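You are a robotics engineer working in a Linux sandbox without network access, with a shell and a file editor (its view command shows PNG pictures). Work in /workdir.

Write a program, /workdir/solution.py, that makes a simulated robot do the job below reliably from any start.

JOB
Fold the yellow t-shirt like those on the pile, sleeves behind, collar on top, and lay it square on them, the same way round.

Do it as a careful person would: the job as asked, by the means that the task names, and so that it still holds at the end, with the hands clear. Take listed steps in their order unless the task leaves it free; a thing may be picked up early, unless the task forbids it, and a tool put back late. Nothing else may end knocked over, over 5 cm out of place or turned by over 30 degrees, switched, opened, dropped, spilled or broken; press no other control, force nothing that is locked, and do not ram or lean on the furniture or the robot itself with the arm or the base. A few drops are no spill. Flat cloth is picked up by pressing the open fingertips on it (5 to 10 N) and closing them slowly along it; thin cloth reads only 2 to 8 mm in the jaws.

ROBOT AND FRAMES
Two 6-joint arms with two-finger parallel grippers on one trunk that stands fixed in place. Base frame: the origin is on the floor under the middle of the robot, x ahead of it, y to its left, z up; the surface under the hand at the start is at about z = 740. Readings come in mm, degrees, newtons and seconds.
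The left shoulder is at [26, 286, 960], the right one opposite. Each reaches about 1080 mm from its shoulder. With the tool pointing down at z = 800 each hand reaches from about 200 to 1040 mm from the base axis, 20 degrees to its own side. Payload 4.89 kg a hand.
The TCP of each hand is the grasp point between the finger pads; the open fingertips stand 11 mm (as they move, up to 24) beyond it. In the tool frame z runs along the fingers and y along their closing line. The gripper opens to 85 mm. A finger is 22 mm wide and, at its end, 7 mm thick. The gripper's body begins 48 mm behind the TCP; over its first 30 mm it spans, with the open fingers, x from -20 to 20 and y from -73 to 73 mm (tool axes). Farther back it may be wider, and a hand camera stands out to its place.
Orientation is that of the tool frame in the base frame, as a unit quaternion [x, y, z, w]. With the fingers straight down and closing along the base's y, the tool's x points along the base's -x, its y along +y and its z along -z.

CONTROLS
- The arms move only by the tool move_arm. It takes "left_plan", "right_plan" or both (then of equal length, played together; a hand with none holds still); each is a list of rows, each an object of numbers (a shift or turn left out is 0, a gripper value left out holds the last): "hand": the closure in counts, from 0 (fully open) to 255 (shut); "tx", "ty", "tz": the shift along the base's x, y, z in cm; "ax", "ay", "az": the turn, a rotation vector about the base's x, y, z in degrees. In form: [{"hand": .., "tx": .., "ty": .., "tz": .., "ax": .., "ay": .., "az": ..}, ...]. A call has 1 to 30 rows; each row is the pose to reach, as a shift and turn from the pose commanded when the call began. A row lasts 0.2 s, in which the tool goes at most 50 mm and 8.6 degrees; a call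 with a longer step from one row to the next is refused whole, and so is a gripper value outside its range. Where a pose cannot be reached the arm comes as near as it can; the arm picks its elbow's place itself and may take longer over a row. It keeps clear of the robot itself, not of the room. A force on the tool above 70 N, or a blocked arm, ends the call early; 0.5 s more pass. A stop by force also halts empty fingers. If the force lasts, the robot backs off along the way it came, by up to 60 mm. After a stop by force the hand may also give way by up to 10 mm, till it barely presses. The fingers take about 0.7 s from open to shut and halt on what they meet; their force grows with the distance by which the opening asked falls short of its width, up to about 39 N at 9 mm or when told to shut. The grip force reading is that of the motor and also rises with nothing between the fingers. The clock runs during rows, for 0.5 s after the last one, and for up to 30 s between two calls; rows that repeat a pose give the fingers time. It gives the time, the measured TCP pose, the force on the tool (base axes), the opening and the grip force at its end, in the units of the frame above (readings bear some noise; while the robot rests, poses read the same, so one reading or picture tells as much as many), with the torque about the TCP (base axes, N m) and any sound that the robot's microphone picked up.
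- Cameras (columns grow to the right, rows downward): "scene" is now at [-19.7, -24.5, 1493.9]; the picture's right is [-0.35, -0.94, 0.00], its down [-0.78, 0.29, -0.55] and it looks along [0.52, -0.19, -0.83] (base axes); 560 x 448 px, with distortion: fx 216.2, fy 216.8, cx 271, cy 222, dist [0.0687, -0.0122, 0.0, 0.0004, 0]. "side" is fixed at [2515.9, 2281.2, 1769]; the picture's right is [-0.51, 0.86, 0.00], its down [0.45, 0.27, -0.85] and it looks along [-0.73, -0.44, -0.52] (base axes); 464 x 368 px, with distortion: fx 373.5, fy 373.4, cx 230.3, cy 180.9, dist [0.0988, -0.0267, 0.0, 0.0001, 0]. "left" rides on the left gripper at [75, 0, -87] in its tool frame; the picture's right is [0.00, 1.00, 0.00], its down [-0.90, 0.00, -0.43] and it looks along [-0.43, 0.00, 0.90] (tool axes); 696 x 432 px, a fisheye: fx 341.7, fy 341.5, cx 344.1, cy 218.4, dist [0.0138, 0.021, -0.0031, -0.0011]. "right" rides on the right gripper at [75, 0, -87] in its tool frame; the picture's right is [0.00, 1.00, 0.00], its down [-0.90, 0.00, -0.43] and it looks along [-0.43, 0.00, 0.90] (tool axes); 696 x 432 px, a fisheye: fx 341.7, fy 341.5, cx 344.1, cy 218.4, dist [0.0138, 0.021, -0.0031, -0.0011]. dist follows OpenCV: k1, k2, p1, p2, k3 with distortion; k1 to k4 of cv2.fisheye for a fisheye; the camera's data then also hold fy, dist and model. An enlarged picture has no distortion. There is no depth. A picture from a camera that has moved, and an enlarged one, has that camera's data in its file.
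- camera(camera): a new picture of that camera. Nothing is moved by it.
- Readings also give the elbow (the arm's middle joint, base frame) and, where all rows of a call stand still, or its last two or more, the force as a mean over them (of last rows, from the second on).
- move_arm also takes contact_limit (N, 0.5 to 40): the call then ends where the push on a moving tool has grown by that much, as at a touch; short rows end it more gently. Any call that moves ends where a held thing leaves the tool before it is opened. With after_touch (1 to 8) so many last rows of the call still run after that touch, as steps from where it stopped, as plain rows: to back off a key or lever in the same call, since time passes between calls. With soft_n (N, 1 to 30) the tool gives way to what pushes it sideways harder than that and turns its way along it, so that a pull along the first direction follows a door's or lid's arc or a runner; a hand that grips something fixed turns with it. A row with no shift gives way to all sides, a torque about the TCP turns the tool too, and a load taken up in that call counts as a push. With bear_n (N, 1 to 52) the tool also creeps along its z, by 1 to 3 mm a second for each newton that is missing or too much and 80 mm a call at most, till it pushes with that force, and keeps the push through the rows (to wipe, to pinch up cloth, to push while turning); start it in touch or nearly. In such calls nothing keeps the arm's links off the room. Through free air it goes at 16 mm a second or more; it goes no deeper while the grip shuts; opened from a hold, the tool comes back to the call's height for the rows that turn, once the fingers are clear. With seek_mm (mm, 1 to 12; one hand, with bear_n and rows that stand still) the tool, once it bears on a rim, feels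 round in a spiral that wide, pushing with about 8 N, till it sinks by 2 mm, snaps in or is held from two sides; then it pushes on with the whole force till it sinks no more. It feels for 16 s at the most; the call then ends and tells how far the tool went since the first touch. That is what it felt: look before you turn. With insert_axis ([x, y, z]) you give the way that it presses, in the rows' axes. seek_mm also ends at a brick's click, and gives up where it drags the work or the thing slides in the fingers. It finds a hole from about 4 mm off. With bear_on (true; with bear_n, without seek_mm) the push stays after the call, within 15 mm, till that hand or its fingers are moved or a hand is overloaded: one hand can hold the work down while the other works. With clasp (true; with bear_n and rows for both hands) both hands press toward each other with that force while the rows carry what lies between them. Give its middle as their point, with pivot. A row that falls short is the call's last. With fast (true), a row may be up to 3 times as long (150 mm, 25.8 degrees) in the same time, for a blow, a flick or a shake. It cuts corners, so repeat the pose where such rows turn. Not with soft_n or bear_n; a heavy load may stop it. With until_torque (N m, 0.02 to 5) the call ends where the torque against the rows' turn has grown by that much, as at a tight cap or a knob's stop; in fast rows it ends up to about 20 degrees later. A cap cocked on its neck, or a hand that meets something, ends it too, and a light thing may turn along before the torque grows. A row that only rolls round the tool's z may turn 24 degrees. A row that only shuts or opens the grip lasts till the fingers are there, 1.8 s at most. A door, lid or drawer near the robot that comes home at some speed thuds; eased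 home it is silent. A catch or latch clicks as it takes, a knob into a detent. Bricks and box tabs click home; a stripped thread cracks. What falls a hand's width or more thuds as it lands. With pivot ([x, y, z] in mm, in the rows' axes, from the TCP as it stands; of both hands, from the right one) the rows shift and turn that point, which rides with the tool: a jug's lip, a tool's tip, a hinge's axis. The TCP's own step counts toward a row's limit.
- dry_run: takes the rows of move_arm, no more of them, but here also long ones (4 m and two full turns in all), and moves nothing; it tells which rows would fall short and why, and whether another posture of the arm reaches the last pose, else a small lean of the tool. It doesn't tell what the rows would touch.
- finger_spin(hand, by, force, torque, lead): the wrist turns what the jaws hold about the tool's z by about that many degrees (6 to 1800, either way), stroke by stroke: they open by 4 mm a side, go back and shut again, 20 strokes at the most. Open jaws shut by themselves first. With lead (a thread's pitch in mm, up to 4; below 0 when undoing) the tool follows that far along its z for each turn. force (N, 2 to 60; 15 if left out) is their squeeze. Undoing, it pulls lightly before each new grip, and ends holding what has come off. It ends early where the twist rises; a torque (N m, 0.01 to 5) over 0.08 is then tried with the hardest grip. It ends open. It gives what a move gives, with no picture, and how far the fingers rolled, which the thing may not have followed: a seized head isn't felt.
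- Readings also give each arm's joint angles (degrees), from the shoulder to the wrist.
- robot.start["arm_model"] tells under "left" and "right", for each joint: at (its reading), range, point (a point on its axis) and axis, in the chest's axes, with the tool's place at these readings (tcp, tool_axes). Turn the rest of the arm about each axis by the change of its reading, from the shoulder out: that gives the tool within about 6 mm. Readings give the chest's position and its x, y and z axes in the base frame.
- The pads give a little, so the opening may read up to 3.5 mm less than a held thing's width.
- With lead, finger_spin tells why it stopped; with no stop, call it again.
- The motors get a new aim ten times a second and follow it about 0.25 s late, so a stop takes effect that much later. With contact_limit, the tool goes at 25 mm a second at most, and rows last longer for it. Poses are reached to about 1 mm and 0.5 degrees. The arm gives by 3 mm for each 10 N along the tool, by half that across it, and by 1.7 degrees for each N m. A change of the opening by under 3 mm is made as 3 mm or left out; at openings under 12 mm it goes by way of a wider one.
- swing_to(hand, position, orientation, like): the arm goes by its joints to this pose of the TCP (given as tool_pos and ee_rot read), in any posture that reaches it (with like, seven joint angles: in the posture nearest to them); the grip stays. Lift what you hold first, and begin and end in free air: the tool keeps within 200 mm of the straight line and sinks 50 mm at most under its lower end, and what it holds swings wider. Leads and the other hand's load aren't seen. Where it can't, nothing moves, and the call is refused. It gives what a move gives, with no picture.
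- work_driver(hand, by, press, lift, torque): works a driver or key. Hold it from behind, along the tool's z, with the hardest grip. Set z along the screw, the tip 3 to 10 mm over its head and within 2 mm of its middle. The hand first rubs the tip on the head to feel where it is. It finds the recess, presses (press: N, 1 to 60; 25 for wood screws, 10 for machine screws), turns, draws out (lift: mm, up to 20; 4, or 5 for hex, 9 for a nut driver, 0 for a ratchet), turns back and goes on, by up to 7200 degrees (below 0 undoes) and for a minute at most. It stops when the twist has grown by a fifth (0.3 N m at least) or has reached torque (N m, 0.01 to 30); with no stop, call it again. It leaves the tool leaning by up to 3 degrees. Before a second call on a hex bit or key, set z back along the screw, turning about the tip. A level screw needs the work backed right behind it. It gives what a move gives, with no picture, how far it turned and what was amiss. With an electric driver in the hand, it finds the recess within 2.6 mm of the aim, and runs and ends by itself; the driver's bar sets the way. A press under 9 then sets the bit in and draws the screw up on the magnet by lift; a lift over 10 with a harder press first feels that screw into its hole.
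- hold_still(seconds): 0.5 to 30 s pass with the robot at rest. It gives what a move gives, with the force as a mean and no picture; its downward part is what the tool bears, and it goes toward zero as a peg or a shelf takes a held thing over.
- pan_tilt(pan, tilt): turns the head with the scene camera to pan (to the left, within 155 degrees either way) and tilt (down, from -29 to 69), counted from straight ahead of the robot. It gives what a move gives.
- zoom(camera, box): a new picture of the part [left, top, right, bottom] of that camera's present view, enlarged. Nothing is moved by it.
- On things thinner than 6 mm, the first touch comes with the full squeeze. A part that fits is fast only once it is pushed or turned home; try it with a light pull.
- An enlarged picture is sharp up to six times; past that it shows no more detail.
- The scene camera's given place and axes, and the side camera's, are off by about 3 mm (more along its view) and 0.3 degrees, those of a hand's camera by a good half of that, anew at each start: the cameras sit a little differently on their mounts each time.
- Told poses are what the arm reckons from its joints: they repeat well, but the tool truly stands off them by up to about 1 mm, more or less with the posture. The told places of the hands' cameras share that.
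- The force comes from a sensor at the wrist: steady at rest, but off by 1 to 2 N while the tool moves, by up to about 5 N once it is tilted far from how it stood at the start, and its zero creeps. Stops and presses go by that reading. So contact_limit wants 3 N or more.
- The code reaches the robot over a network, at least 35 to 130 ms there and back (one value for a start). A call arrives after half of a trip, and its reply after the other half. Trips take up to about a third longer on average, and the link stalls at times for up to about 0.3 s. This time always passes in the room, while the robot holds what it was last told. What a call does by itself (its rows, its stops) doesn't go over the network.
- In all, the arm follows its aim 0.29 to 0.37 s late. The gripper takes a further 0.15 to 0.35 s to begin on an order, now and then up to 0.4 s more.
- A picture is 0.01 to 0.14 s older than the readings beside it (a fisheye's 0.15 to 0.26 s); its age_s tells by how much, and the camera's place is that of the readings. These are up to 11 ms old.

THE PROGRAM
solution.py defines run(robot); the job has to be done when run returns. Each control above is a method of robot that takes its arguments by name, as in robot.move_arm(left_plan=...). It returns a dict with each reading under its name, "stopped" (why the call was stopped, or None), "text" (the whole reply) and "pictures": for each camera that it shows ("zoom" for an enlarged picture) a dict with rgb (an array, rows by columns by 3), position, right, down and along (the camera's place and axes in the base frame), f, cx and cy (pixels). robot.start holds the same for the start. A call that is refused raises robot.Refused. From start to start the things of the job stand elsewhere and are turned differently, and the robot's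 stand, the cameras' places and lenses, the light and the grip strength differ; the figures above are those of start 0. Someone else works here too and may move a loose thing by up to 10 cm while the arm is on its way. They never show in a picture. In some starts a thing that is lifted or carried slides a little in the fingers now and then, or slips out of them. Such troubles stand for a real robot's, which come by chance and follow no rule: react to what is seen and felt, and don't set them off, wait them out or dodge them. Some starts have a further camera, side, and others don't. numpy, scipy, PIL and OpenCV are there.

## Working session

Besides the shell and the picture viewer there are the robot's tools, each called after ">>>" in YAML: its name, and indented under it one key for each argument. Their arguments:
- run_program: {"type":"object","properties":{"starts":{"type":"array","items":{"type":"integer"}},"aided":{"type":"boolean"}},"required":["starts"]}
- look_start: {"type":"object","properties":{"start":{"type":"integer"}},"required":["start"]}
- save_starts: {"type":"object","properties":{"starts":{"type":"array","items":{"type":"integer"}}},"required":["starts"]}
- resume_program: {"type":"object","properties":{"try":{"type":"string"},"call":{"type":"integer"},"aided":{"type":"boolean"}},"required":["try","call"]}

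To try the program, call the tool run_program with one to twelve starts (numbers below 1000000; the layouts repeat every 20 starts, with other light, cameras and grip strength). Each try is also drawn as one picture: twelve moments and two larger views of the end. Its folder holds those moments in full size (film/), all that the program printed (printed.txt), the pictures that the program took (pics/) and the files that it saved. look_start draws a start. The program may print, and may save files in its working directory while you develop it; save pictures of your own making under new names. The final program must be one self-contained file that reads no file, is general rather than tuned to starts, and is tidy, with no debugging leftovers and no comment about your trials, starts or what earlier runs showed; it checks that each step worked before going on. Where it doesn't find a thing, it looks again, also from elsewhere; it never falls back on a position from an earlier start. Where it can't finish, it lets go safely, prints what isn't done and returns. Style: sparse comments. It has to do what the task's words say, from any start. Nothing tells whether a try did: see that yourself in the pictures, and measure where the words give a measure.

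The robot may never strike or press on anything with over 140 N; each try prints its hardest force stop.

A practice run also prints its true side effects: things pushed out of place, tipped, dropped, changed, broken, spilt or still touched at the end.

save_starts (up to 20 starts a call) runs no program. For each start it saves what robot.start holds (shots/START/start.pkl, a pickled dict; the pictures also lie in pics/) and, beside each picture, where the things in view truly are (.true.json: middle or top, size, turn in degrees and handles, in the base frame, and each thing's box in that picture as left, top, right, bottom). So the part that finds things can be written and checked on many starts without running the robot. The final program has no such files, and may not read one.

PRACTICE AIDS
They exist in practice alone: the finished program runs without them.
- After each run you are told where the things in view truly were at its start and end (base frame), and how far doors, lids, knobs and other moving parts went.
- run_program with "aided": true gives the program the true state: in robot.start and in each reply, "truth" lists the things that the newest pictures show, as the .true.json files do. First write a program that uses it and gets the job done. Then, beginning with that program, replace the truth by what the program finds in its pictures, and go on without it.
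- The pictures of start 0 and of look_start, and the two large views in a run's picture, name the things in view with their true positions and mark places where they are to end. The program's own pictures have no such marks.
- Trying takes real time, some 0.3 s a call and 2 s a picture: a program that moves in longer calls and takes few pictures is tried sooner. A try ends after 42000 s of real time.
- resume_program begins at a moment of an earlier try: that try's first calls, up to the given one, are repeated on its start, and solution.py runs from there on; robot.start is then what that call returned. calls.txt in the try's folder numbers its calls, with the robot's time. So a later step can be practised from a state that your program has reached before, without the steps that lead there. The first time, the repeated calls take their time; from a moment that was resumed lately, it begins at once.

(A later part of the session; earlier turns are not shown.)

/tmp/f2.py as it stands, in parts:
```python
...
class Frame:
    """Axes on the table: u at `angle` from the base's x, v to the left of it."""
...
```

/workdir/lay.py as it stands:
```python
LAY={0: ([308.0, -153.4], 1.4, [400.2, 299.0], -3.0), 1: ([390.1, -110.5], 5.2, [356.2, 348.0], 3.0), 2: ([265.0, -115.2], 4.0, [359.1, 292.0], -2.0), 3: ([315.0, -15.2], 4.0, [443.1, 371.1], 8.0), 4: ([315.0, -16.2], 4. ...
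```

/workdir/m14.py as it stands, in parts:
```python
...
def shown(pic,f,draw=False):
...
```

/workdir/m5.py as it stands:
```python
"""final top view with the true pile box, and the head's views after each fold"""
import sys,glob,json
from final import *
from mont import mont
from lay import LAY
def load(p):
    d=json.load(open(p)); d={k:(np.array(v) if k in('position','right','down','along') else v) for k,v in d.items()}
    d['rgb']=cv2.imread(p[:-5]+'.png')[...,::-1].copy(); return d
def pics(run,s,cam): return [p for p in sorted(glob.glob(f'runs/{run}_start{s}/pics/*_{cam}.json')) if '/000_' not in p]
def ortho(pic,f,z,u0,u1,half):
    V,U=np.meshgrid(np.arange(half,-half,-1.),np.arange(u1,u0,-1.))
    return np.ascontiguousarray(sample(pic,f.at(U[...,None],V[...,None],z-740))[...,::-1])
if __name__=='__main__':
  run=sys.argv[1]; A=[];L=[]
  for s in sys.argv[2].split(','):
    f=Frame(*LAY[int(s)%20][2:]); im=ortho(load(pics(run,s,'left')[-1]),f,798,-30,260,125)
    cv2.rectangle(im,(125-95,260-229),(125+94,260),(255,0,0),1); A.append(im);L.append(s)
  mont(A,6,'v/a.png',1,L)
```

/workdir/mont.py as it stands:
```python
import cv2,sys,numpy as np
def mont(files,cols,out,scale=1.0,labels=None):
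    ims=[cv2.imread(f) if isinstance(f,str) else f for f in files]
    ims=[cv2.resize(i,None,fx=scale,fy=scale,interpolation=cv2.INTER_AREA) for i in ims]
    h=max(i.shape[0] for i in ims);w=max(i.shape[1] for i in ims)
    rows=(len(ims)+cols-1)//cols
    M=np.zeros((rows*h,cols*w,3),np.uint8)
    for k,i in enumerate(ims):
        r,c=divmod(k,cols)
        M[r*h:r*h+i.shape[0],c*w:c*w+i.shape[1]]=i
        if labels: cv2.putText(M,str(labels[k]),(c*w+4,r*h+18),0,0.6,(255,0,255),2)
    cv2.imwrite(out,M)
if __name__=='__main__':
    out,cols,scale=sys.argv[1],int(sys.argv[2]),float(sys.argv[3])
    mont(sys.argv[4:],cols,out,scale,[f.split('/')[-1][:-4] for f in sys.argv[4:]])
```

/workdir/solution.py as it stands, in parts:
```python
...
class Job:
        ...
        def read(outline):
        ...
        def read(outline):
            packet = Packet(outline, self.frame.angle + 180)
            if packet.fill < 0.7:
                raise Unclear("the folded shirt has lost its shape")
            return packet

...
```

```bash
cd /workdir && for d in runs/085_start*; do echo "== $d"; cat $d/printed.txt; done; tail -22 runs/085_start74004/calls.txt | cut -c1-200
```

```text
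== runs/085_start107015
The shirt measures 228 x 176 mm, the pile 218 x 177 mm; edges within 14 mm, turned by 4 degrees.
== runs/085_start118016
The shirt measures 232 x 178 mm, the pile 219 x 177 mm; edges within 8 mm, turned by 2 degrees.
== runs/085_start129017
The shirt measures 225 x 179 mm, the pile 219 x 177 mm; edges within 8 mm, turned by -2 degrees.
== runs/085_start130013
The shirt measures 228 x 176 mm, the pile 219 x 177 mm; edges within 6 mm, turned by -1 degrees.
== runs/085_start141009
The shirt measures 225 x 177 mm, the pile 217 x 177 mm; edges within 7 mm, turned by -2 degrees.
== runs/085_start152011
The shirt measures 236 x 177 mm, the pile 219 x 177 mm; edges within 10 mm, turned by -0 degrees.
== runs/085_start41000
The shirt measures 219 x 177 mm, the pile 218 x 177 mm; edges within 19 mm, turned by 4 degrees.
== runs/085_start52002
The shirt measures 220 x 173 mm, the pile 219 x 177 mm; edges within 10 mm, turned by 2 degrees.
== runs/085_start63003
The shirt measures 234 x 177 mm, the pile 219 x 178 mm; edges within 12 mm, turned by 1 degrees.
== runs/085_start74004
The shirt measures 289 x 173 mm, the pile 218 x 177 mm; edges within 104 mm, turned by 41 degrees.
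Stopped: the shirt isn't the size of the others. Not done: laying it square on the pile.
== runs/085_start85006
The shirt measures 231 x 172 mm, the pile 220 x 178 mm; edges within 6 mm, turned by 1 degrees.
== runs/085_start96008
The shirt measures 230 x 168 mm, the pile 219 x 177 mm; edges within 7 mm, turned by -0 degrees.
147 181.5 s move_arm
148 183.5 s move_arm
149 184.6 s move_arm
150 186.3 s move_arm
151 188.3 s move_arm
152 189.4 s move_arm
153 190.9 s move_arm
154 192.9 s move_arm
155 194.0 s move_arm
156 195.8 s move_arm
157 197.7 s move_arm
158 198.8 s move_arm
159 201.0 s move_arm
160 202.9 s move_arm
161 204.1 s move_arm
162 206.0 s move_arm
163 207.9 s move_arm
164 209.1 s move_arm
165 210.8 s move_arm
166 211.9 s hold_still
167 212.1 s camera
168 214.3 s move_arm
```

>>> run_program:
  starts: [163001,174005,185007,196010,207012,218014,229018,230019,241004,252000,263015,274016]

```text
start 163001: the program ran to its end; ended at 193 s after 166 calls; force stops 0; side effects: none; picture: runs/091_start163001/film.png
truly, at the start (base frame, mm): yellow t-shirt middle [609.0, -90.0, 742.0], its own corners (two of the hem, then the upper outer ends) [[825.0, 96.0, 742.0], [854.0, -235.0, 742.0], [517.0, -352.0, 743.0], [472.0, 151.0, 743.0]], the middle of its top edge [407.0, -108.0, 742.0], 100% lying open; jam jar middle [643.0, -459.0, 773.0], turned -90.0 degrees; jam jar middle [564.0, -502.0, 773.0], turned -90.0 degrees; jam jar middle [643.0, -545.0, 773.0], turned -90.0 degrees; folded t-shirt middle [470.0, 354.0, 771.0], turned -87.0 degrees; jar clip middle [488.0, -463.0, 760.0], turned -84.0 degrees; folded t-shirt middle [480.0, 359.0, 750.0], turned -90.0 degrees; jam jar middle [564.0, -588.0, 773.0], turned -90.0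 degrees; jar clip middle [488.0, -560.0, 760.0], turned -94.0 degrees; jam jar middle [643.0, -631.0, 773.0], turned -90.0 degrees; jar clip middle [409.0, -512.0, 760.0], turned -97.0 degrees; jar clip middle [488.0, -656.0, 760.0], turned -81.0 degrees; jar clip middle [409.0, -608.0, 760.0], turned -87.0 degrees
truly, at the end (base frame, mm): yellow t-shirt middle [456.0, 354.0, 794.0], its own corners (two of the hem, then the upper outer ends) [[552.0, 386.0, 793.0], [555.0, 323.0, 794.0], [476.0, 409.0, 790.0], [518.0, 306.0, 799.0]], the middle of its top edge [569.0, 358.0, 784.0], 26% lying open; jam jar middle [643.0, -459.0, 773.0], turned -90.0 degrees; folded t-shirt middle [470.0, 354.0, 771.0], turned -87.0 degrees; folded t-shirt middle [480.0, 359.0, 750.0], turned -90.0 degrees; jam jar middle [564.0, -502.0, 773.0], turned -90.0 degrees; jar clip middle [488.0, -463.0, 760.0], turned -84.0 degrees; jam jar middle [643.0, -545.0, 773.0], turned -90.0 degrees; jam jar middle [564.0, -588.0, 773.0], turned -90.0 degrees; jar clip middle [488.0, -560.0, 760.0], turned -94.0 degrees; jar clip middle [409.0, -512.0, 760.0], turned -97.0 degrees; washing basket middle [890.0, 315.0, 777.0], turned -88.0 degrees; jam jar middle [643.0, -631.0, 773.0], turned -90.0 degrees; jar clip middle [409.0, -608.0, 760.0], turned -87.0 degrees; jar clip middle [488.0, -656.0, 760.0], turned -81.0 degrees
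The shirt measures 225 x 174 mm, the pile 217 x 176 mm; edges within 6 mm, turned by 1 degrees.

start 174005: the program ran to its end; ended at 189 s after 159 calls; force stops 0; side effects: none; picture: runs/091_start174005/film.png
truly, at the start (base frame, mm): yellow t-shirt middle [540.0, 2.0, 742.0], its own corners (two of the hem, then the upper outer ends) [[758.0, 185.0, 742.0], [783.0, -147.0, 742.0], [444.0, -259.0, 743.0], [407.0, 245.0, 743.0]], the middle of its top edge [338.0, -14.0, 742.0], 100% lying open; jam jar middle [593.0, -359.0, 773.0], turned -90.0 degrees; jar clip middle [438.0, -364.0, 760.0], turned -84.0 degrees; jam jar middle [514.0, -402.0, 773.0], turned -90.0 degrees; folded t-shirt middle [546.0, 440.0, 771.0], turned -88.0 degrees; folded t-shirt middle [556.0, 444.0, 750.0], turned -91.0 degrees; jam jar middle [593.0, -445.0, 773.0], turned -90.0 degrees; jar clip middle [359.0, -412.0, 760.0], turned -97.0 degrees; jar clip middle [438.0, -460.0, 760.0], turned -94.0 degrees; jam jar middle [514.0, -488.0, 773.0], turned -90.0 degrees; washing basket middle [840.0, 415.0, 777.0], turned -88.0 degrees; jam jar middle [593.0, -531.0, 773.0], turned -90.0 degrees; jar clip middle [359.0, -508.0, 760.0], turned -87.0 degrees; jar clip middle [438.0, -556.0, 760.0], turned -81.0 degrees
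truly, at the end (base frame, mm): yellow t-shirt middle [538.0, 441.0, 793.0], its own corners (two of the hem, then the upper outer ends) [[631.0, 463.0, 790.0], [631.0, 404.0, 786.0], [579.0, 507.0, 796.0], [577.0, 389.0, 791.0]], the middle of its top edge [652.0, 448.0, 783.0], 26% lying open; jam jar middle [593.0, -359.0, 773.0], turned -90.0 degrees; jam jar middle [514.0, -402.0, 773.0], turned -90.0 degrees; jam jar middle [593.0, -445.0, 773.0], turned -90.0 degrees; folded t-shirt middle [546.0, 439.0, 771.0], turned -88.0 degrees; folded t-shirt middle [556.0, 444.0, 750.0], turned -91.0 degrees; jar clip middle [438.0, -364.0, 760.0], turned -84.0 degrees; jam jar middle [514.0, -488.0, 773.0], turned -90.0 degrees; jam jar middle [593.0, -531.0, 773.0], turned -90.0 degrees; jar clip middle [438.0, -460.0, 760.0], turned -94.0 degrees; jar clip middle [359.0, -412.0, 760.0], turned -97.0 degrees; washing basket middle [840.0, 415.0, 777.0], turned -88.0 degrees; jar clip middle [438.0, -556.0, 760.0], turned -81.0 degrees; jar clip middle [359.0, -508.0, 760.0], turned -87.0 degrees
The shirt measures 227 x 176 mm, the pile 219 x 177 mm; edges within 7 mm, turned by 0 degrees.

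start 185007: the program ran to its end; ended at 189 s after 159 calls; force stops 0; side effects: none; picture: runs/091_start185007/film.png
truly, at the start (base frame, mm): yellow t-shirt middle [584.0, 0.0, 742.0], its own corners (two of the hem, then the upper outer ends) [[803.0, 182.0, 742.0], [827.0, -150.0, 742.0], [487.0, -260.0, 743.0], [452.0, 243.0, 743.0]], the middle of its top edge [382.0, -15.0, 742.0], 100% lying open; jam jar middle [643.0, -409.0, 773.0], turned -90.0 degrees; folded t-shirt middle [522.0, 381.0, 771.0], turned -88.0 degrees; jar clip middle [488.0, -414.0, 760.0], turned -84.0 degrees; jam jar middle [564.0, -452.0, 773.0], turned -90.0 degrees; folded t-shirt middle [532.0, 386.0, 750.0], turned -91.0 degrees; jam jar middle [643.0, -495.0, 773.0], turned -90.0 degrees; jar clip middle [409.0, -462.0, 760.0], turned -97.0 degrees; jar clip middle [488.0, -510.0, 760.0], turned -94.0 degrees; jam jar middle [564.0, -538.0, 773.0], turned -90.0 degrees; jam jar middle [643.0, -581.0, 773.0], turned -90.0 degrees
truly, at the end (base frame, mm): yellow t-shirt middle [513.0, 383.0, 794.0], its own corners (two of the hem, then the upper outer ends) [[612.0, 414.0, 792.0], [607.0, 353.0, 791.0], [562.0, 442.0, 796.0], [549.0, 326.0, 793.0]], the middle of its top edge [625.0, 395.0, 784.0], 26% lying open; jam jar middle [643.0, -409.0, 773.0], turned -90.0 degrees; folded t-shirt middle [522.0, 381.0, 771.0], turned -88.0 degrees; jam jar middle [564.0, -452.0, 773.0], turned -90.0 degrees; folded t-shirt middle [532.0, 386.0, 750.0], turned -91.0 degrees; jar clip middle [488.0, -414.0, 760.0], turned -84.0 degrees; jam jar middle [643.0, -495.0, 773.0], turned -90.0 degrees; jam jar middle [564.0, -538.0, 773.0], turned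 -90.0 degrees; jar clip middle [488.0, -510.0, 760.0], turned -94.0 degrees; jar clip middle [409.0, -462.0, 760.0], turned -97.0 degrees; jam jar middle [643.0, -581.0, 773.0], turned -90.0 degrees; washing basket middle [890.0, 365.0, 777.0], turned -88.0 degrees; jar clip middle [409.0, -558.0, 760.0], turned -87.0 degrees; jar clip middle [488.0, -606.0, 760.0], turned -81.0 degrees
The shirt measures 224 x 176 mm, the pile 218 x 177 mm; edges within 6 mm, turned by 0 degrees.

start 196010: the program ran to its end; ended at 197 s after 169 calls; force stops 0; side effects: none; picture: runs/091_start196010/film.png
truly, at the start (base frame, mm): yellow t-shirt middle [584.0, -100.0, 742.0], its own corners (two of the hem, then the upper outer ends) [[803.0, 82.0, 742.0], [827.0, -250.0, 742.0], [487.0, -360.0, 743.0], [452.0, 143.0, 743.0]], the middle of its top edge [382.0, -115.0, 742.0], 100% lying open; folded t-shirt middle [480.0, 262.0, 771.0], turned -75.0 degrees; jar clip middle [488.0, -514.0, 760.0], turned -84.0 degrees; jam jar middle [643.0, -509.0, 773.0], turned -90.0 degrees; jam jar middle [564.0, -552.0, 773.0], turned -90.0 degrees; folded t-shirt middle [490.0, 274.0, 750.0], turned -78.0 degrees; jar clip middle [409.0, -562.0, 760.0], turned -97.0 degrees; jam jar middle [643.0, -595.0, 773.0], turned -90.0 degrees; jar clip middle [488.0, -610.0, 760.0], turned -94.0 degrees; jam jar middle [564.0, -638.0, 773.0], turned -90.0 degrees; jar clip middle [409.0, -658.0, 760.0], turned -87.0 degrees; jam jar middle [643.0, -681.0, 773.0], turned -90.0 degrees; jar clip middle [488.0, -706.0, 760.0], turned -81.0 degrees
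truly, at the end (base frame, mm): yellow t-shirt middle [466.0, 259.0, 793.0], its own corners (two of the hem, then the upper outer ends) [[553.0, 318.0, 789.0], [573.0, 249.0, 785.0], [494.0, 327.0, 791.0], [526.0, 218.0, 798.0]], the middle of its top edge [572.0, 292.0, 783.0], 26% lying open; folded t-shirt middle [480.0, 262.0, 771.0], turned -75.0 degrees; folded t-shirt middle [490.0, 274.0, 750.0], turned -78.0 degrees; jam jar middle [643.0, -509.0, 773.0], turned -90.0 degrees; jam jar middle [564.0, -552.0, 773.0], turned -90.0 degrees; jar clip middle [488.0, -514.0, 760.0], turned -84.0 degrees; jam jar middle [643.0, -595.0, 773.0], turned -90.0 degrees; washing basket middle [890.0, 265.0, 777.0], turned -88.0 degrees; jar clip middle [409.0, -562.0, 760.0], turned -97.0 degrees; jar clip middle [488.0, -610.0, 760.0], turned -94.0 degrees; jam jar middle [564.0, -638.0, 773.0], turned -90.0 degrees; jam jar middle [643.0, -681.0, 773.0], turned -90.0 degrees
The shirt measures 223 x 178 mm, the pile 219 x 177 mm; edges within 9 mm, turned by 2 degrees.

start 207012: the program ran to its end; ended at 201 s after 170 calls; force stops 0; side effects: none; picture: runs/091_start207012/film.png
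truly, at the start (base frame, mm): yellow t-shirt middle [544.0, -67.0, 742.0], its own corners (two of the hem, then the upper outer ends) [[755.0, 125.0, 742.0], [793.0, -205.0, 742.0], [459.0, -331.0, 743.0], [401.0, 171.0, 743.0]], the middle of its top edge [342.0, -90.0, 742.0], 100% lying open; jam jar middle [593.0, -409.0, 773.0], turned -90.0 degrees; folded t-shirt middle [422.0, 374.0, 771.0], turned -98.0 degrees; jam jar middle [514.0, -452.0, 773.0], turned -90.0 degrees; folded t-shirt middle [432.0, 370.0, 750.0], turned -100.0 degrees; jam jar middle [593.0, -495.0, 773.0], turned -90.0 degrees; jar clip middle [438.0, -414.0, 760.0], turned -84.0 degrees; washing basket middle [840.0, 365.0, 777.0], turned -88.0 degrees; jam jar middle [514.0, -538.0, 773.0], turned -90.0 degrees; jar clip middle [438.0, -510.0, 760.0], turned -94.0 degrees; jam jar middle [593.0, -581.0, 773.0], turned -90.0 degrees
truly, at the end (base frame, mm): yellow t-shirt middle [416.0, 377.0, 793.0], its own corners (two of the hem, then the upper outer ends) [[513.0, 406.0, 788.0], [506.0, 339.0, 786.0], [464.0, 424.0, 791.0], [459.0, 312.0, 801.0]], the middle of its top edge [533.0, 367.0, 783.0], 28% lying open; jam jar middle [593.0, -409.0, 773.0], turned -90.0 degrees; jam jar middle [514.0, -452.0, 773.0], turned -90.0 degrees; jam jar middle [593.0, -495.0, 773.0], turned -90.0 degrees; folded t-shirt middle [422.0, 374.0, 771.0], turned -98.0 degrees; jar clip middle [438.0, -414.0, 760.0], turned -84.0 degrees; folded t-shirt middle [432.0, 370.0, 750.0], turned -100.0 degrees; jam jar middle [514.0, -538.0, 773.0], turned -90.0 degrees; jam jar middle [593.0, -581.0, 773.0], turned -90.0 degrees; jar clip middle [438.0, -510.0, 760.0], turned -94.0 degrees;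 washing basket middle [840.0, 365.0, 777.0], turned -88.0 degrees; jar clip middle [359.0, -462.0, 760.0], turned -97.0 degrees; jar clip middle [438.0, -606.0, 760.0], turned -81.0 degrees; jar clip middle [359.0, -558.0, 760.0], turned -87.0 degrees
The shirt measures 227 x 178 mm, the pile 218 x 178 mm; edges within 10 mm, turned by 3 degrees.

start 218014: the program ran to its end; ended at 189 s after 159 calls; force stops 0; side effects: none; picture: runs/091_start218014/film.png
truly, at the start (base frame, mm): yellow t-shirt middle [568.0, 45.0, 742.0], its own corners (two of the hem, then the upper outer ends) [[768.0, 248.0, 742.0], [824.0, -80.0, 742.0], [497.0, -223.0, 743.0], [412.0, 274.0, 743.0]], the middle of its top edge [368.0, 11.0, 742.0], 100% lying open; folded t-shirt middle [529.0, 469.0, 771.0], turned -86.0 degrees; folded t-shirt middle [541.0, 476.0, 750.0], turned -88.0 degrees; jam jar middle [643.0, -309.0, 773.0], turned -90.0 degrees; jar clip middle [488.0, -314.0, 760.0], turned -84.0 degrees; jam jar middle [564.0, -352.0, 773.0], turned -90.0 degrees; jar clip middle [409.0, -362.0, 760.0], turned -97.0 degrees; jam jar middle [643.0, -395.0, 773.0], turned -90.0 degrees; jar clip middle [488.0, -410.0, 760.0], turned -94.0 degrees; washing basket middle [890.0, 465.0, 777.0], turned -88.0 degrees; jam jar middle [564.0, -438.0, 773.0], turned -90.0 degrees
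truly, at the end (base frame, mm): yellow t-shirt middle [515.0, 469.0, 794.0], its own corners (two of the hem, then the upper outer ends) [[613.0, 504.0, 786.0], [629.0, 442.0, 787.0], [566.0, 530.0, 795.0], [554.0, 413.0, 794.0]], the middle of its top edge [625.0, 484.0, 783.0], 27% lying open; jam jar middle [564.0, -352.0, 773.0], turned -90.0 degrees; jam jar middle [643.0, -309.0, 773.0], turned -90.0 degrees; jam jar middle [643.0, -395.0, 773.0], turned -90.0 degrees; jam jar middle [564.0, -438.0, 773.0], turned -90.0 degrees; jar clip middle [488.0, -314.0, 760.0], turned -84.0 degrees; jar clip middle [488.0, -410.0, 760.0], turned -94.0 degrees; jam jar middle [643.0, -481.0, 773.0], turned -90.0 degrees; folded t-shirt middle [529.0, 469.0, 771.0], turned -86.0 degrees; folded t-shirt middle [541.0, 476.0, 750.0], turned -88.0 degrees; jar clip middle [409.0, -362.0, 760.0], turned -97.0 degrees; jar clip middle [488.0, -506.0, 760.0], turned -81.0 degrees; jar clip middle [409.0, -458.0, 760.0], turned -87.0 degrees; washing basket middle [890.0, 465.0, 777.0], turned -88.0 degrees; cooker rack middle [520.0, -680.0, 761.0], turned -90.0 degrees; leaflet middle [819.0, -680.0, 873.0], turned -90.0 degrees
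The shirt measures 228 x 175 mm, the pile 218 x 177 mm; edges within 7 mm, turned by 0 degrees.

start 229018: the program ran to its end; ended at 183 s after 162 calls; force stops 0; side effects: none; picture: runs/091_start229018/film.png
truly, at the start (base frame, mm): yellow t-shirt middle [534.0, 50.0, 742.0], its own corners (two of the hem, then the upper outer ends) [[753.0, 232.0, 742.0], [777.0, -100.0, 742.0], [437.0, -210.0, 743.0], [402.0, 293.0, 743.0]], the middle of its top edge [332.0, 35.0, 742.0], 100% lying open; folded t-shirt middle [514.0, 406.0, 771.0], turned -79.0 degrees; folded t-shirt middle [525.0, 419.0, 750.0], turned -81.0 degrees; jam jar middle [593.0, -359.0, 773.0], turned -90.0 degrees; jam jar middle [593.0, -445.0, 773.0], turned -90.0 degrees; jam jar middle [514.0, -402.0, 773.0], turned -90.0 degrees; jam jar middle [593.0, -531.0, 773.0], turned -90.0 degrees; jam jar middle [514.0, -488.0, 773.0], turned -90.0 degrees; jar clip middle [438.0, -364.0, 760.0], turned -84.0 degrees; jar clip middle [438.0, -460.0, 760.0], turned -94.0 degrees; washing basket middle [840.0, 415.0, 777.0], turned -88.0 degrees; jar clip middle [359.0, -412.0, 760.0], turned -97.0 degrees
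truly, at the end (base frame, mm): yellow t-shirt middle [500.0, 406.0, 794.0], its own corners (two of the hem, then the upper outer ends) [[592.0, 457.0, 790.0], [586.0, 392.0, 790.0], [541.0, 474.0, 796.0], [545.0, 356.0, 790.0]], the middle of its top edge [612.0, 442.0, 786.0], 26% lying open; jam jar middle [593.0, -359.0, 773.0], turned -90.0 degrees; jam jar middle [514.0, -402.0, 773.0], turned -90.0 degrees; jam jar middle [593.0, -445.0, 773.0], turned -90.0 degrees; folded t-shirt middle [514.0, 406.0, 771.0], turned -79.0 degrees; folded t-shirt middle [524.0, 419.0, 750.0], turned -81.0 degrees; jam jar middle [514.0, -488.0, 773.0], turned -90.0 degrees; jar clip middle [438.0, -364.0, 760.0], turned -84.0 degrees; jam jar middle [593.0, -531.0, 773.0], turned -90.0 degrees; jar clip middle [438.0, -460.0, 760.0], turned -94.0 degrees; jar clip middle [359.0, -412.0, 760.0], turned -97.0 degrees; washing basket middle [840.0, 415.0, 777.0], turned -88.0 degrees; jar clip middle [438.0, -556.0, 760.0], turned -81.0 degrees; jar clip middle [359.0, -508.0, 760.0], turned -87.0 degrees
The shirt measures 229 x 175 mm, the pile 219 x 178 mm; edges within 6 mm, turned by 1 degrees.

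start 230019: the program ran to its end; ended at 195 s after 165 calls; force stops 0; side effects: none; picture: runs/091_start230019/film.png
truly, at the start (base frame, mm): yellow t-shirt middle [513.0, -17.0, 742.0], its own corners (two of the hem, then the upper outer ends) [[730.0, 168.0, 742.0], [757.0, -163.0, 742.0], [419.0, -277.0, 743.0], [378.0, 226.0, 743.0]], the middle of its top edge [311.0, -33.0, 742.0], 100% lying open; folded t-shirt middle [466.0, 426.0, 771.0], turned -96.0 degrees; jam jar middle [543.0, -359.0, 773.0], turned -90.0 degrees; folded t-shirt middle [475.0, 423.0, 750.0], turned -98.0 degrees; jam jar middle [543.0, -445.0, 773.0], turned -90.0 degrees; jam jar middle [464.0, -402.0, 773.0], turned -90.0 degrees; jam jar middle [543.0, -531.0, 773.0], turned -90.0 degrees; jar clip middle [388.0, -364.0, 760.0], turned -84.0 degrees; jam jar middle [464.0, -488.0, 773.0], turned -90.0 degrees; washing basket middle [790.0, 415.0, 777.0], turned -88.0 degrees; jar clip middle [388.0, -460.0, 760.0], turned -94.0 degrees
truly, at the end (base frame, mm): yellow t-shirt middle [461.0, 433.0, 794.0], its own corners (two of the hem, then the upper outer ends) [[558.0, 453.0, 791.0], [544.0, 375.0, 789.0], [526.0, 472.0, 801.0], [496.0, 381.0, 795.0]], the middle of its top edge [575.0, 435.0, 783.0], 27% lying open; jam jar middle [543.0, -359.0, 773.0], turned -90.0 degrees; jam jar middle [543.0, -445.0, 773.0], turned -90.0 degrees; jam jar middle [464.0, -402.0, 773.0], turned -90.0 degrees; folded t-shirt middle [465.0, 426.0, 771.0], turned -96.0 degrees; folded t-shirt middle [475.0, 423.0, 750.0], turned -98.0 degrees; jam jar middle [464.0, -488.0, 773.0], turned -90.0 degrees; jam jar middle [543.0, -531.0, 773.0],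 turned -90.0 degrees; washing basket middle [790.0, 415.0, 777.0], turned -88.0 degrees; jar clip middle [388.0, -364.0, 760.0], turned -84.0 degrees; jar clip middle [388.0, -460.0, 760.0], turned -94.0 degrees; jar clip middle [309.0, -412.0, 760.0], turned -97.0 degrees; jar clip middle [388.0, -556.0, 760.0], turned -81.0 degrees; jar clip middle [309.0, -508.0, 760.0], turned -87.0 degrees
The shirt measures 227 x 180 mm, the pile 218 x 177 mm; edges within 14 mm, turned by 1 degrees.

start 241004: the program ran to its end; ended at 198 s after 165 calls; force stops 0; side effects: none; picture: runs/091_start241004/film.png
truly, at the start (base frame, mm): yellow t-shirt middle [534.0, 0.0, 742.0], its own corners (two of the hem, then the upper outer ends) [[753.0, 182.0, 742.0], [777.0, -150.0, 742.0], [437.0, -260.0, 743.0], [402.0, 243.0, 743.0]], the middle of its top edge [332.0, -15.0, 742.0], 100% lying open; folded t-shirt middle [528.0, 377.0, 771.0], turned -82.0 degrees; washing basket middle [840.0, 365.0, 777.0], turned -88.0 degrees; folded t-shirt middle [540.0, 387.0, 750.0], turned -85.0 degrees; jam jar middle [593.0, -409.0, 773.0], turned -90.0 degrees; jar clip middle [438.0, -414.0, 760.0], turned -84.0 degrees; jam jar middle [514.0, -452.0, 773.0], turned -90.0 degrees; jam jar middle [593.0, -495.0, 773.0], turned -90.0 degrees; jar clip middle [359.0, -462.0, 760.0], turned -97.0 degrees; jar clip middle [438.0, -510.0, 760.0], turned -94.0 degrees; jam jar middle [514.0, -538.0, 773.0], turned -90.0 degrees; jam jar middle [593.0, -581.0, 773.0], turned -90.0 degrees; jar clip middle [359.0, -558.0, 760.0], turned -87.0 degrees; jar clip middle [438.0, -606.0, 760.0], turned -81.0 degrees
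truly, at the end (base frame, mm): yellow t-shirt middle [520.0, 380.0, 794.0], its own corners (two of the hem, then the upper outer ends) [[613.0, 411.0, 786.0], [611.0, 352.0, 786.0], [564.0, 443.0, 803.0], [572.0, 341.0, 795.0]], the middle of its top edge [629.0, 407.0, 783.0], 27% lying open; jam jar middle [593.0, -409.0, 773.0], turned -90.0 degrees; folded t-shirt middle [526.0, 376.0, 771.0], turned -82.0 degrees; folded t-shirt middle [538.0, 386.0, 750.0], turned -85.0 degrees; jam jar middle [514.0, -452.0, 773.0], turned -90.0 degrees; jam jar middle [593.0, -495.0, 773.0], turned -90.0 degrees; jar clip middle [438.0, -414.0, 760.0], turned -84.0 degrees; jam jar middle [514.0, -538.0, 773.0], turned -90.0 degrees; jam jar middle [593.0, -581.0, 773.0], turned -90.0 degrees; jar clip middle [438.0, -510.0, 760.0], turned -94.0 degrees; washing basket middle [840.0, 365.0, 777.0], turned -88.0 degrees; jar clip middle [359.0, -462.0, 760.0], turned -97.0 degrees; jar clip middle [438.0, -606.0, 760.0], turned -81.0 degrees; jar clip middle [359.0, -558.0, 760.0], turned -87.0 degrees
The shirt measures 226 x 176 mm, the pile 219 x 177 mm; edges within 11 mm, turned by 1 degrees.

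start 252000: the program ran to its end; ended at 186 s after 166 calls; force stops 0; side effects: none; picture: runs/091_start252000/film.png
truly, at the start (base frame, mm): yellow t-shirt middle [528.0, -148.0, 742.0], its own corners (two of the hem, then the upper outer ends) [[755.0, 24.0, 742.0], [763.0, -309.0, 742.0], [420.0, -403.0, 743.0], [407.0, 101.0, 743.0]], the middle of its top edge [325.0, -153.0, 742.0], 100% lying open; jam jar middle [543.0, -509.0, 773.0], turned -90.0 degrees; jam jar middle [464.0, -552.0, 773.0], turned -90.0 degrees; washing basket middle [790.0, 265.0, 777.0], turned -88.0 degrees; jar clip middle [388.0, -514.0, 760.0], turned -84.0 degrees; folded t-shirt middle [514.0, 293.0, 771.0], turned -93.0 degrees; jam jar middle [543.0, -595.0, 773.0], turned -90.0 degrees; folded t-shirt middle [524.0, 294.0, 750.0], turned -95.0 degrees; jam jar middle [464.0, -638.0, 773.0], turned -90.0 degrees; jar clip middle [388.0, -610.0, 760.0], turned -94.0 degrees; jar clip middle [309.0, -562.0, 760.0], turned -97.0 degrees; jam jar middle [543.0, -681.0, 773.0], turned -90.0 degrees; jar clip middle [388.0, -706.0, 760.0], turned -81.0 degrees; jar clip middle [309.0, -658.0, 760.0], turned -87.0 degrees
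truly, at the end (base frame, mm): yellow t-shirt middle [503.0, 301.0, 794.0], its own corners (two of the hem, then the upper outer ends) [[594.0, 311.0, 790.0], [607.0, 241.0, 792.0], [557.0, 357.0, 791.0], [546.0, 240.0, 801.0]], the middle of its top edge [613.0, 310.0, 783.0], 26% lying open; folded t-shirt middle [514.0, 293.0, 771.0], turned -93.0 degrees; folded t-shirt middle [524.0, 294.0, 750.0], turned -95.0 degrees; jam jar middle [543.0, -509.0, 773.0], turned -90.0 degrees; washing basket middle [790.0, 265.0, 777.0], turned -88.0 degrees; jam jar middle [464.0, -552.0, 773.0], turned -90.0 degrees; jam jar middle [543.0, -595.0, 773.0], turned -90.0 degrees; jar clip middle [388.0, -514.0, 760.0], turned -84.0 degrees; jam jar middle [464.0, -638.0, 773.0], turned -90.0 degrees; jam jar middle [543.0, -681.0, 773.0], turned -90.0 degrees; jar clip middle [388.0, -610.0, 760.0], turned -94.0 degrees; jar clip middle [309.0, -562.0, 760.0], turned -97.0 degrees
The shirt measures 228 x 176 mm, the pile 218 x 177 mm; edges within 15 mm, turned by 1 degrees.

start 263015: the program ran to its end; ended at 182 s after 161 calls; force stops 0; side effects: none; picture: runs/091_start263015/film.png
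truly, at the start (base frame, mm): yellow t-shirt middle [534.0, -50.0, 742.0], its own corners (two of the hem, then the upper outer ends) [[753.0, 132.0, 742.0], [777.0, -200.0, 742.0], [437.0, -310.0, 743.0], [402.0, 193.0, 743.0]], the middle of its top edge [332.0, -64.0, 742.0], 100% lying open; folded t-shirt middle [554.0, 338.0, 771.0], turned -85.0 degrees; jam jar middle [593.0, -459.0, 773.0], turned -90.0 degrees; folded t-shirt middle [566.0, 346.0, 750.0], turned -87.0 degrees; jam jar middle [514.0, -502.0, 773.0], turned -90.0 degrees; jam jar middle [593.0, -545.0, 773.0], turned -90.0 degrees; jar clip middle [438.0, -464.0, 760.0], turned -84.0 degrees; jam jar middle [514.0, -588.0, 773.0], turned -90.0 degrees; jam jar middle [593.0, -631.0, 773.0], turned -90.0 degrees; washing basket middle [840.0, 315.0, 777.0], turned -88.0 degrees; jar clip middle [438.0, -560.0, 760.0], turned -94.0 degrees; jar clip middle [359.0, -512.0, 760.0], turned -97.0 degrees; jar clip middle [438.0, -656.0, 760.0], turned -81.0 degrees; jar clip middle [359.0, -608.0, 760.0], turned -87.0 degrees
truly, at the end (base frame, mm): yellow t-shirt middle [548.0, 340.0, 793.0], its own corners (two of the hem, then the upper outer ends) [[645.0, 394.0, 786.0], [653.0, 315.0, 792.0], [584.0, 403.0, 806.0], [592.0, 286.0, 795.0]], the middle of its top edge [660.0, 347.0, 783.0], 26% lying open; folded t-shirt middle [554.0, 338.0, 771.0], turned -85.0 degrees; folded t-shirt middle [566.0, 346.0, 750.0], turned -87.0 degrees; jam jar middle [593.0, -459.0, 773.0], turned -90.0 degrees; jam jar middle [514.0, -502.0, 773.0], turned -90.0 degrees; jam jar middle [593.0, -545.0, 773.0], turned -90.0 degrees; jar clip middle [438.0, -464.0, 760.0], turned -84.0 degrees;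 washing basket middle [840.0, 315.0, 777.0], turned -88.0 degrees; jam jar middle [514.0, -588.0, 773.0], turned -90.0 degrees; jar clip middle [438.0, -560.0, 760.0], turned -94.0 degrees; jam jar middle [593.0, -631.0, 773.0], turned -90.0 degrees; jar clip middle [359.0, -512.0, 760.0], turned -97.0 degrees; jar clip middle [438.0, -656.0, 760.0], turned -81.0 degrees; jar clip middle [359.0, -608.0, 760.0], turned -87.0 degrees
The shirt measures 223 x 175 mm, the pile 218 x 177 mm; edges within 5 mm, turned by -0 degrees.

start 274016: the program ran to its end; ended at 181 s after 159 calls; force stops 0; side effects: none; picture: runs/091_start274016/film.png
truly, at the start (base frame, mm): yellow t-shirt middle [645.0, -53.0, 742.0], its own corners (two of the hem, then the upper outer ends) [[876.0, 114.0, 742.0], [877.0, -219.0, 742.0], [531.0, -306.0, 743.0], [530.0, 199.0, 743.0]], the middle of its top edge [442.0, -53.0, 742.0], 100% lying open; folded t-shirt middle [659.0, 362.0, 771.0], turned -94.0 degrees; folded t-shirt middle [669.0, 361.0, 750.0], turned -97.0 degrees; jar clip middle [538.0, -414.0, 760.0], turned -84.0 degrees; jam jar middle [693.0, -409.0, 773.0], turned -90.0 degrees; jam jar middle [614.0, -452.0, 773.0], turned -90.0 degrees; jar clip middle [459.0, -462.0, 760.0], turned -97.0 degrees; jar clip middle [538.0, -510.0, 760.0], turned -94.0 degrees; jam jar middle [693.0, -495.0, 773.0], turned -90.0 degrees; jam jar middle [614.0, -538.0, 773.0], turned -90.0 degrees
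truly, at the end (base frame, mm): yellow t-shirt middle [644.0, 361.0, 794.0], its own corners (two of the hem, then the upper outer ends) [[744.0, 377.0, 787.0], [740.0, 336.0, 789.0], [693.0, 422.0, 797.0], [669.0, 295.0, 792.0]], the middle of its top edge [757.0, 354.0, 783.0], 26% lying open; folded t-shirt middle [659.0, 362.0, 771.0], turned -94.0 degrees; jam jar middle [693.0, -409.0, 773.0], turned -90.0 degrees; jam jar middle [614.0, -452.0, 773.0], turned -90.0 degrees; jar clip middle [538.0, -414.0, 760.0], turned -84.0 degrees; folded t-shirt middle [669.0, 361.0, 750.0], turned -97.0 degrees; jam jar middle [693.0, -495.0, 773.0], turned -90.0 degrees; jar clip middle [538.0, -510.0, 760.0], turned -94.0 degrees; jar clip middle [459.0, -462.0, 760.0], turned -97.0 degrees; jam jar middle [614.0, -538.0, 773.0], turned -90.0 degrees; jam jar middle [693.0, -581.0, 773.0], turned -90.0 degrees; jar clip middle [459.0, -558.0, 760.0], turned -87.0 degrees; jar clip middle [538.0, -606.0, 760.0], turned -81.0 degrees; washing basket middle [940.0, 365.0, 777.0], turned -88.0 degrees
The shirt measures 226 x 172 mm, the pile 218 x 177 mm; edges within 8 mm, turned by 0 degrees.
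```

```bash
cd /workdir && python3 m14.py 091 && python3 m5.py 091 163001,174005,185007,196010,207012,218014,229018,230019,241004,252000,263015,274016
```

```text
163001 0|0, 174005 0|0, 185007 0|0, 196010 0|0, 207012 0|0, 218014 0|0, 229018 0|19, 230019 0|0, 241004 0|0, 252000 0|0, 263015 0|0, 274016 0|0
```

View /workdir/v/a.png

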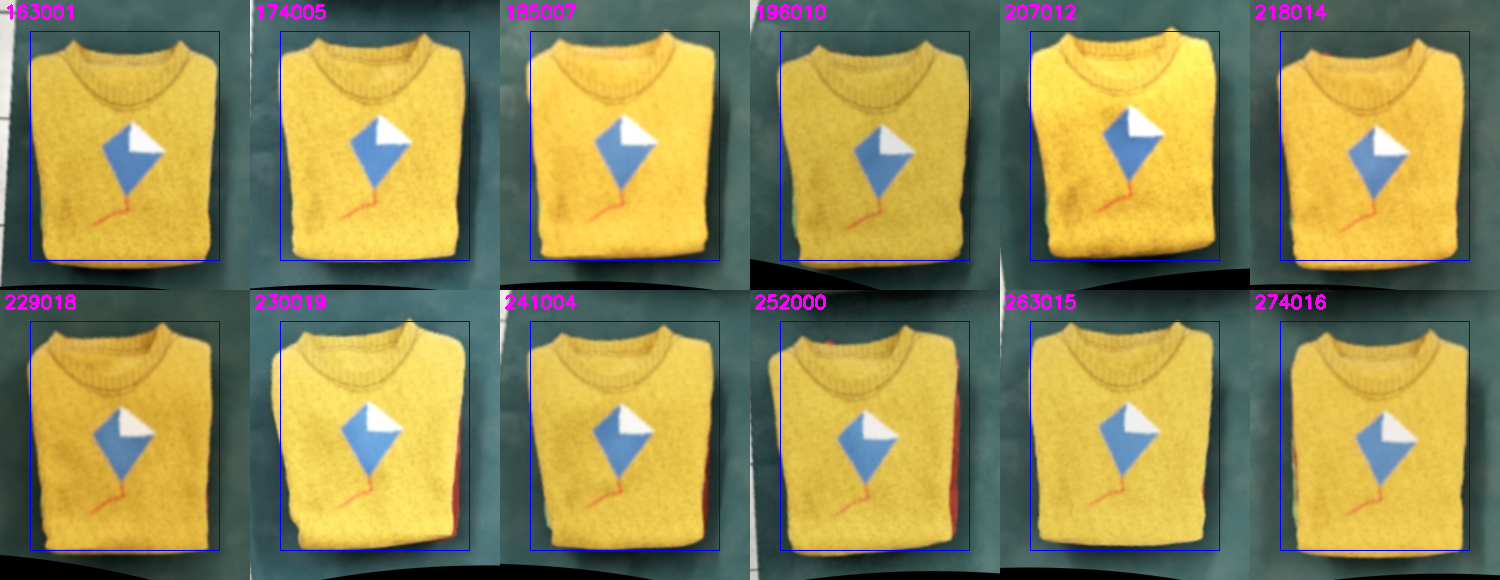

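```bash
cd /workdir && cat > z1.py <<'E'
from m14 import *
s='229018'; pic=load(pics('091',s,'left')[-1]); f=Frame(*LAY[int(s)%20][2:])
r,im=shown(pic,f,True); raw=ortho(pic,f,797,-30,260,150)[:,25:-25]
g=cv2.GaussianBlur(raw[...,1],(0,0),0.8); g=np.clip((g.astype('f4')-100)*3,0,255).astype('u1')
out=np.hstack([raw,im,cv2.cvtColor(g,cv2.COLOR_GRAY2BGR)])
cv2.imwrite('v/b.png',cv2.resize(out,None,fx=2,fy=2,interpolation=cv2.INTER_CUBIC)); print(r)
E
python3 z1.py
```

```text
[0, 19]
```

View /workdir/v/b.png

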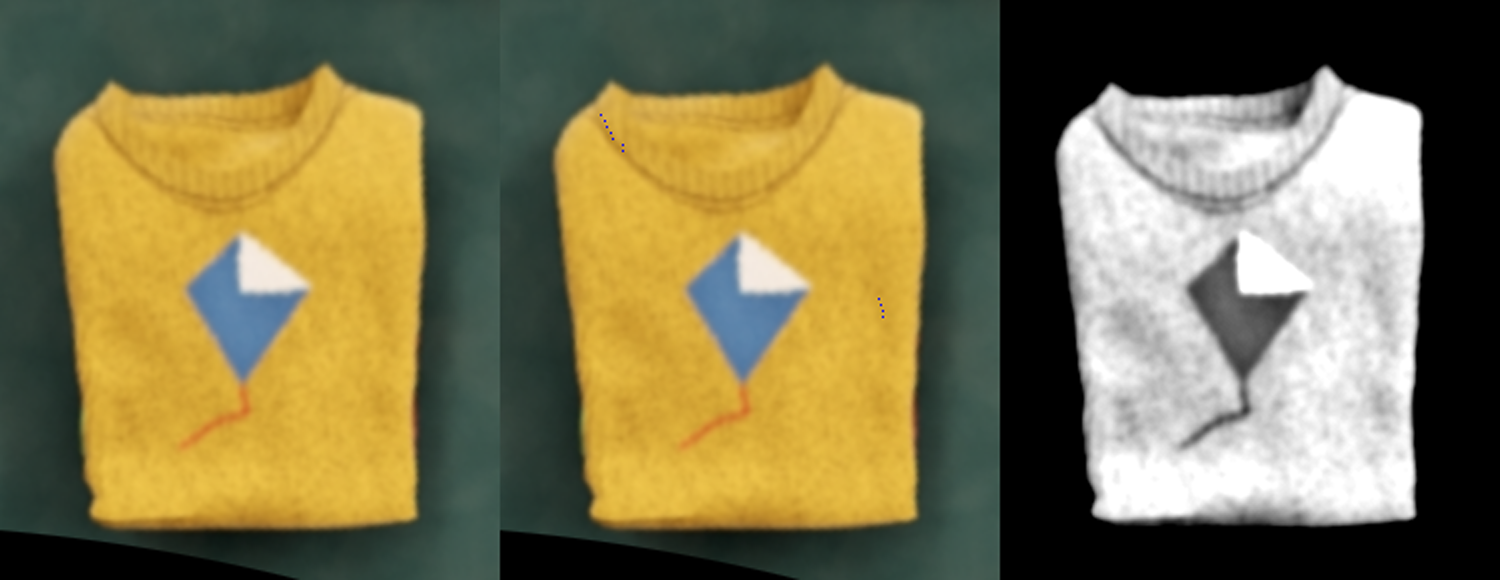

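View /workdir/runs/091_start229018/film.png

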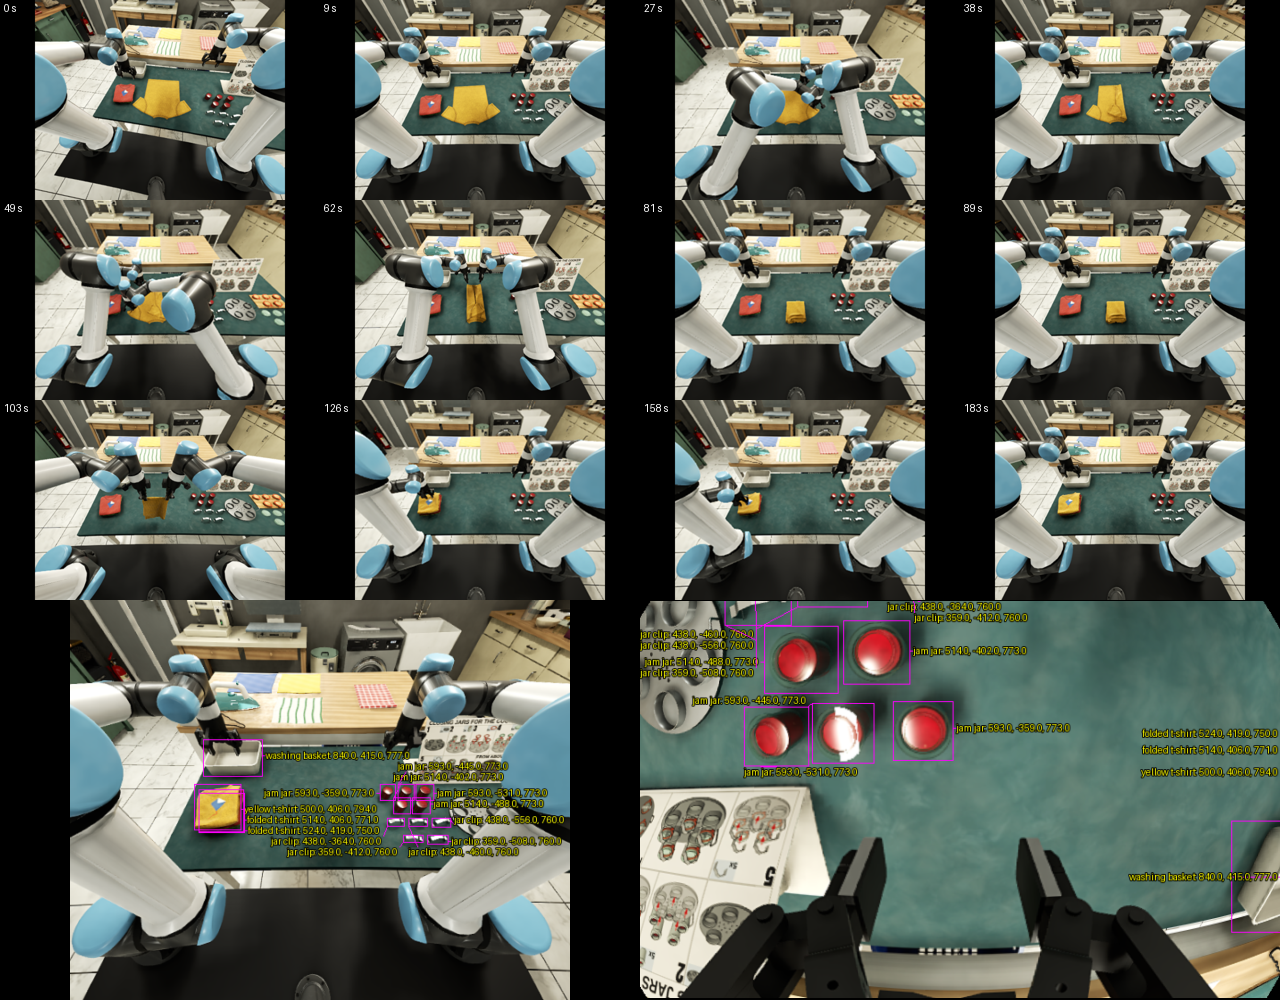

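```bash
cd /workdir && md5sum solution.py final_085.py && python3 -c "import ast;ast.parse(open('solution.py').read());print('parses')" && grep -nE "open\(|imwrite|imread|pickle|truth|np\.save|np\.load" solution.py; grep -nE "^(import|from) " solution.py
```

```text
a925276f81f0c5fd96f1309f697c9334  solution.py
a925276f81f0c5fd96f1309f697c9334  final_085.py
parses
6:from contextlib import suppress
8:import cv2
9:import numpy as np
10:from scipy.spatial import cKDTree
11:from scipy.spatial.transform import Rotation as Rot
```

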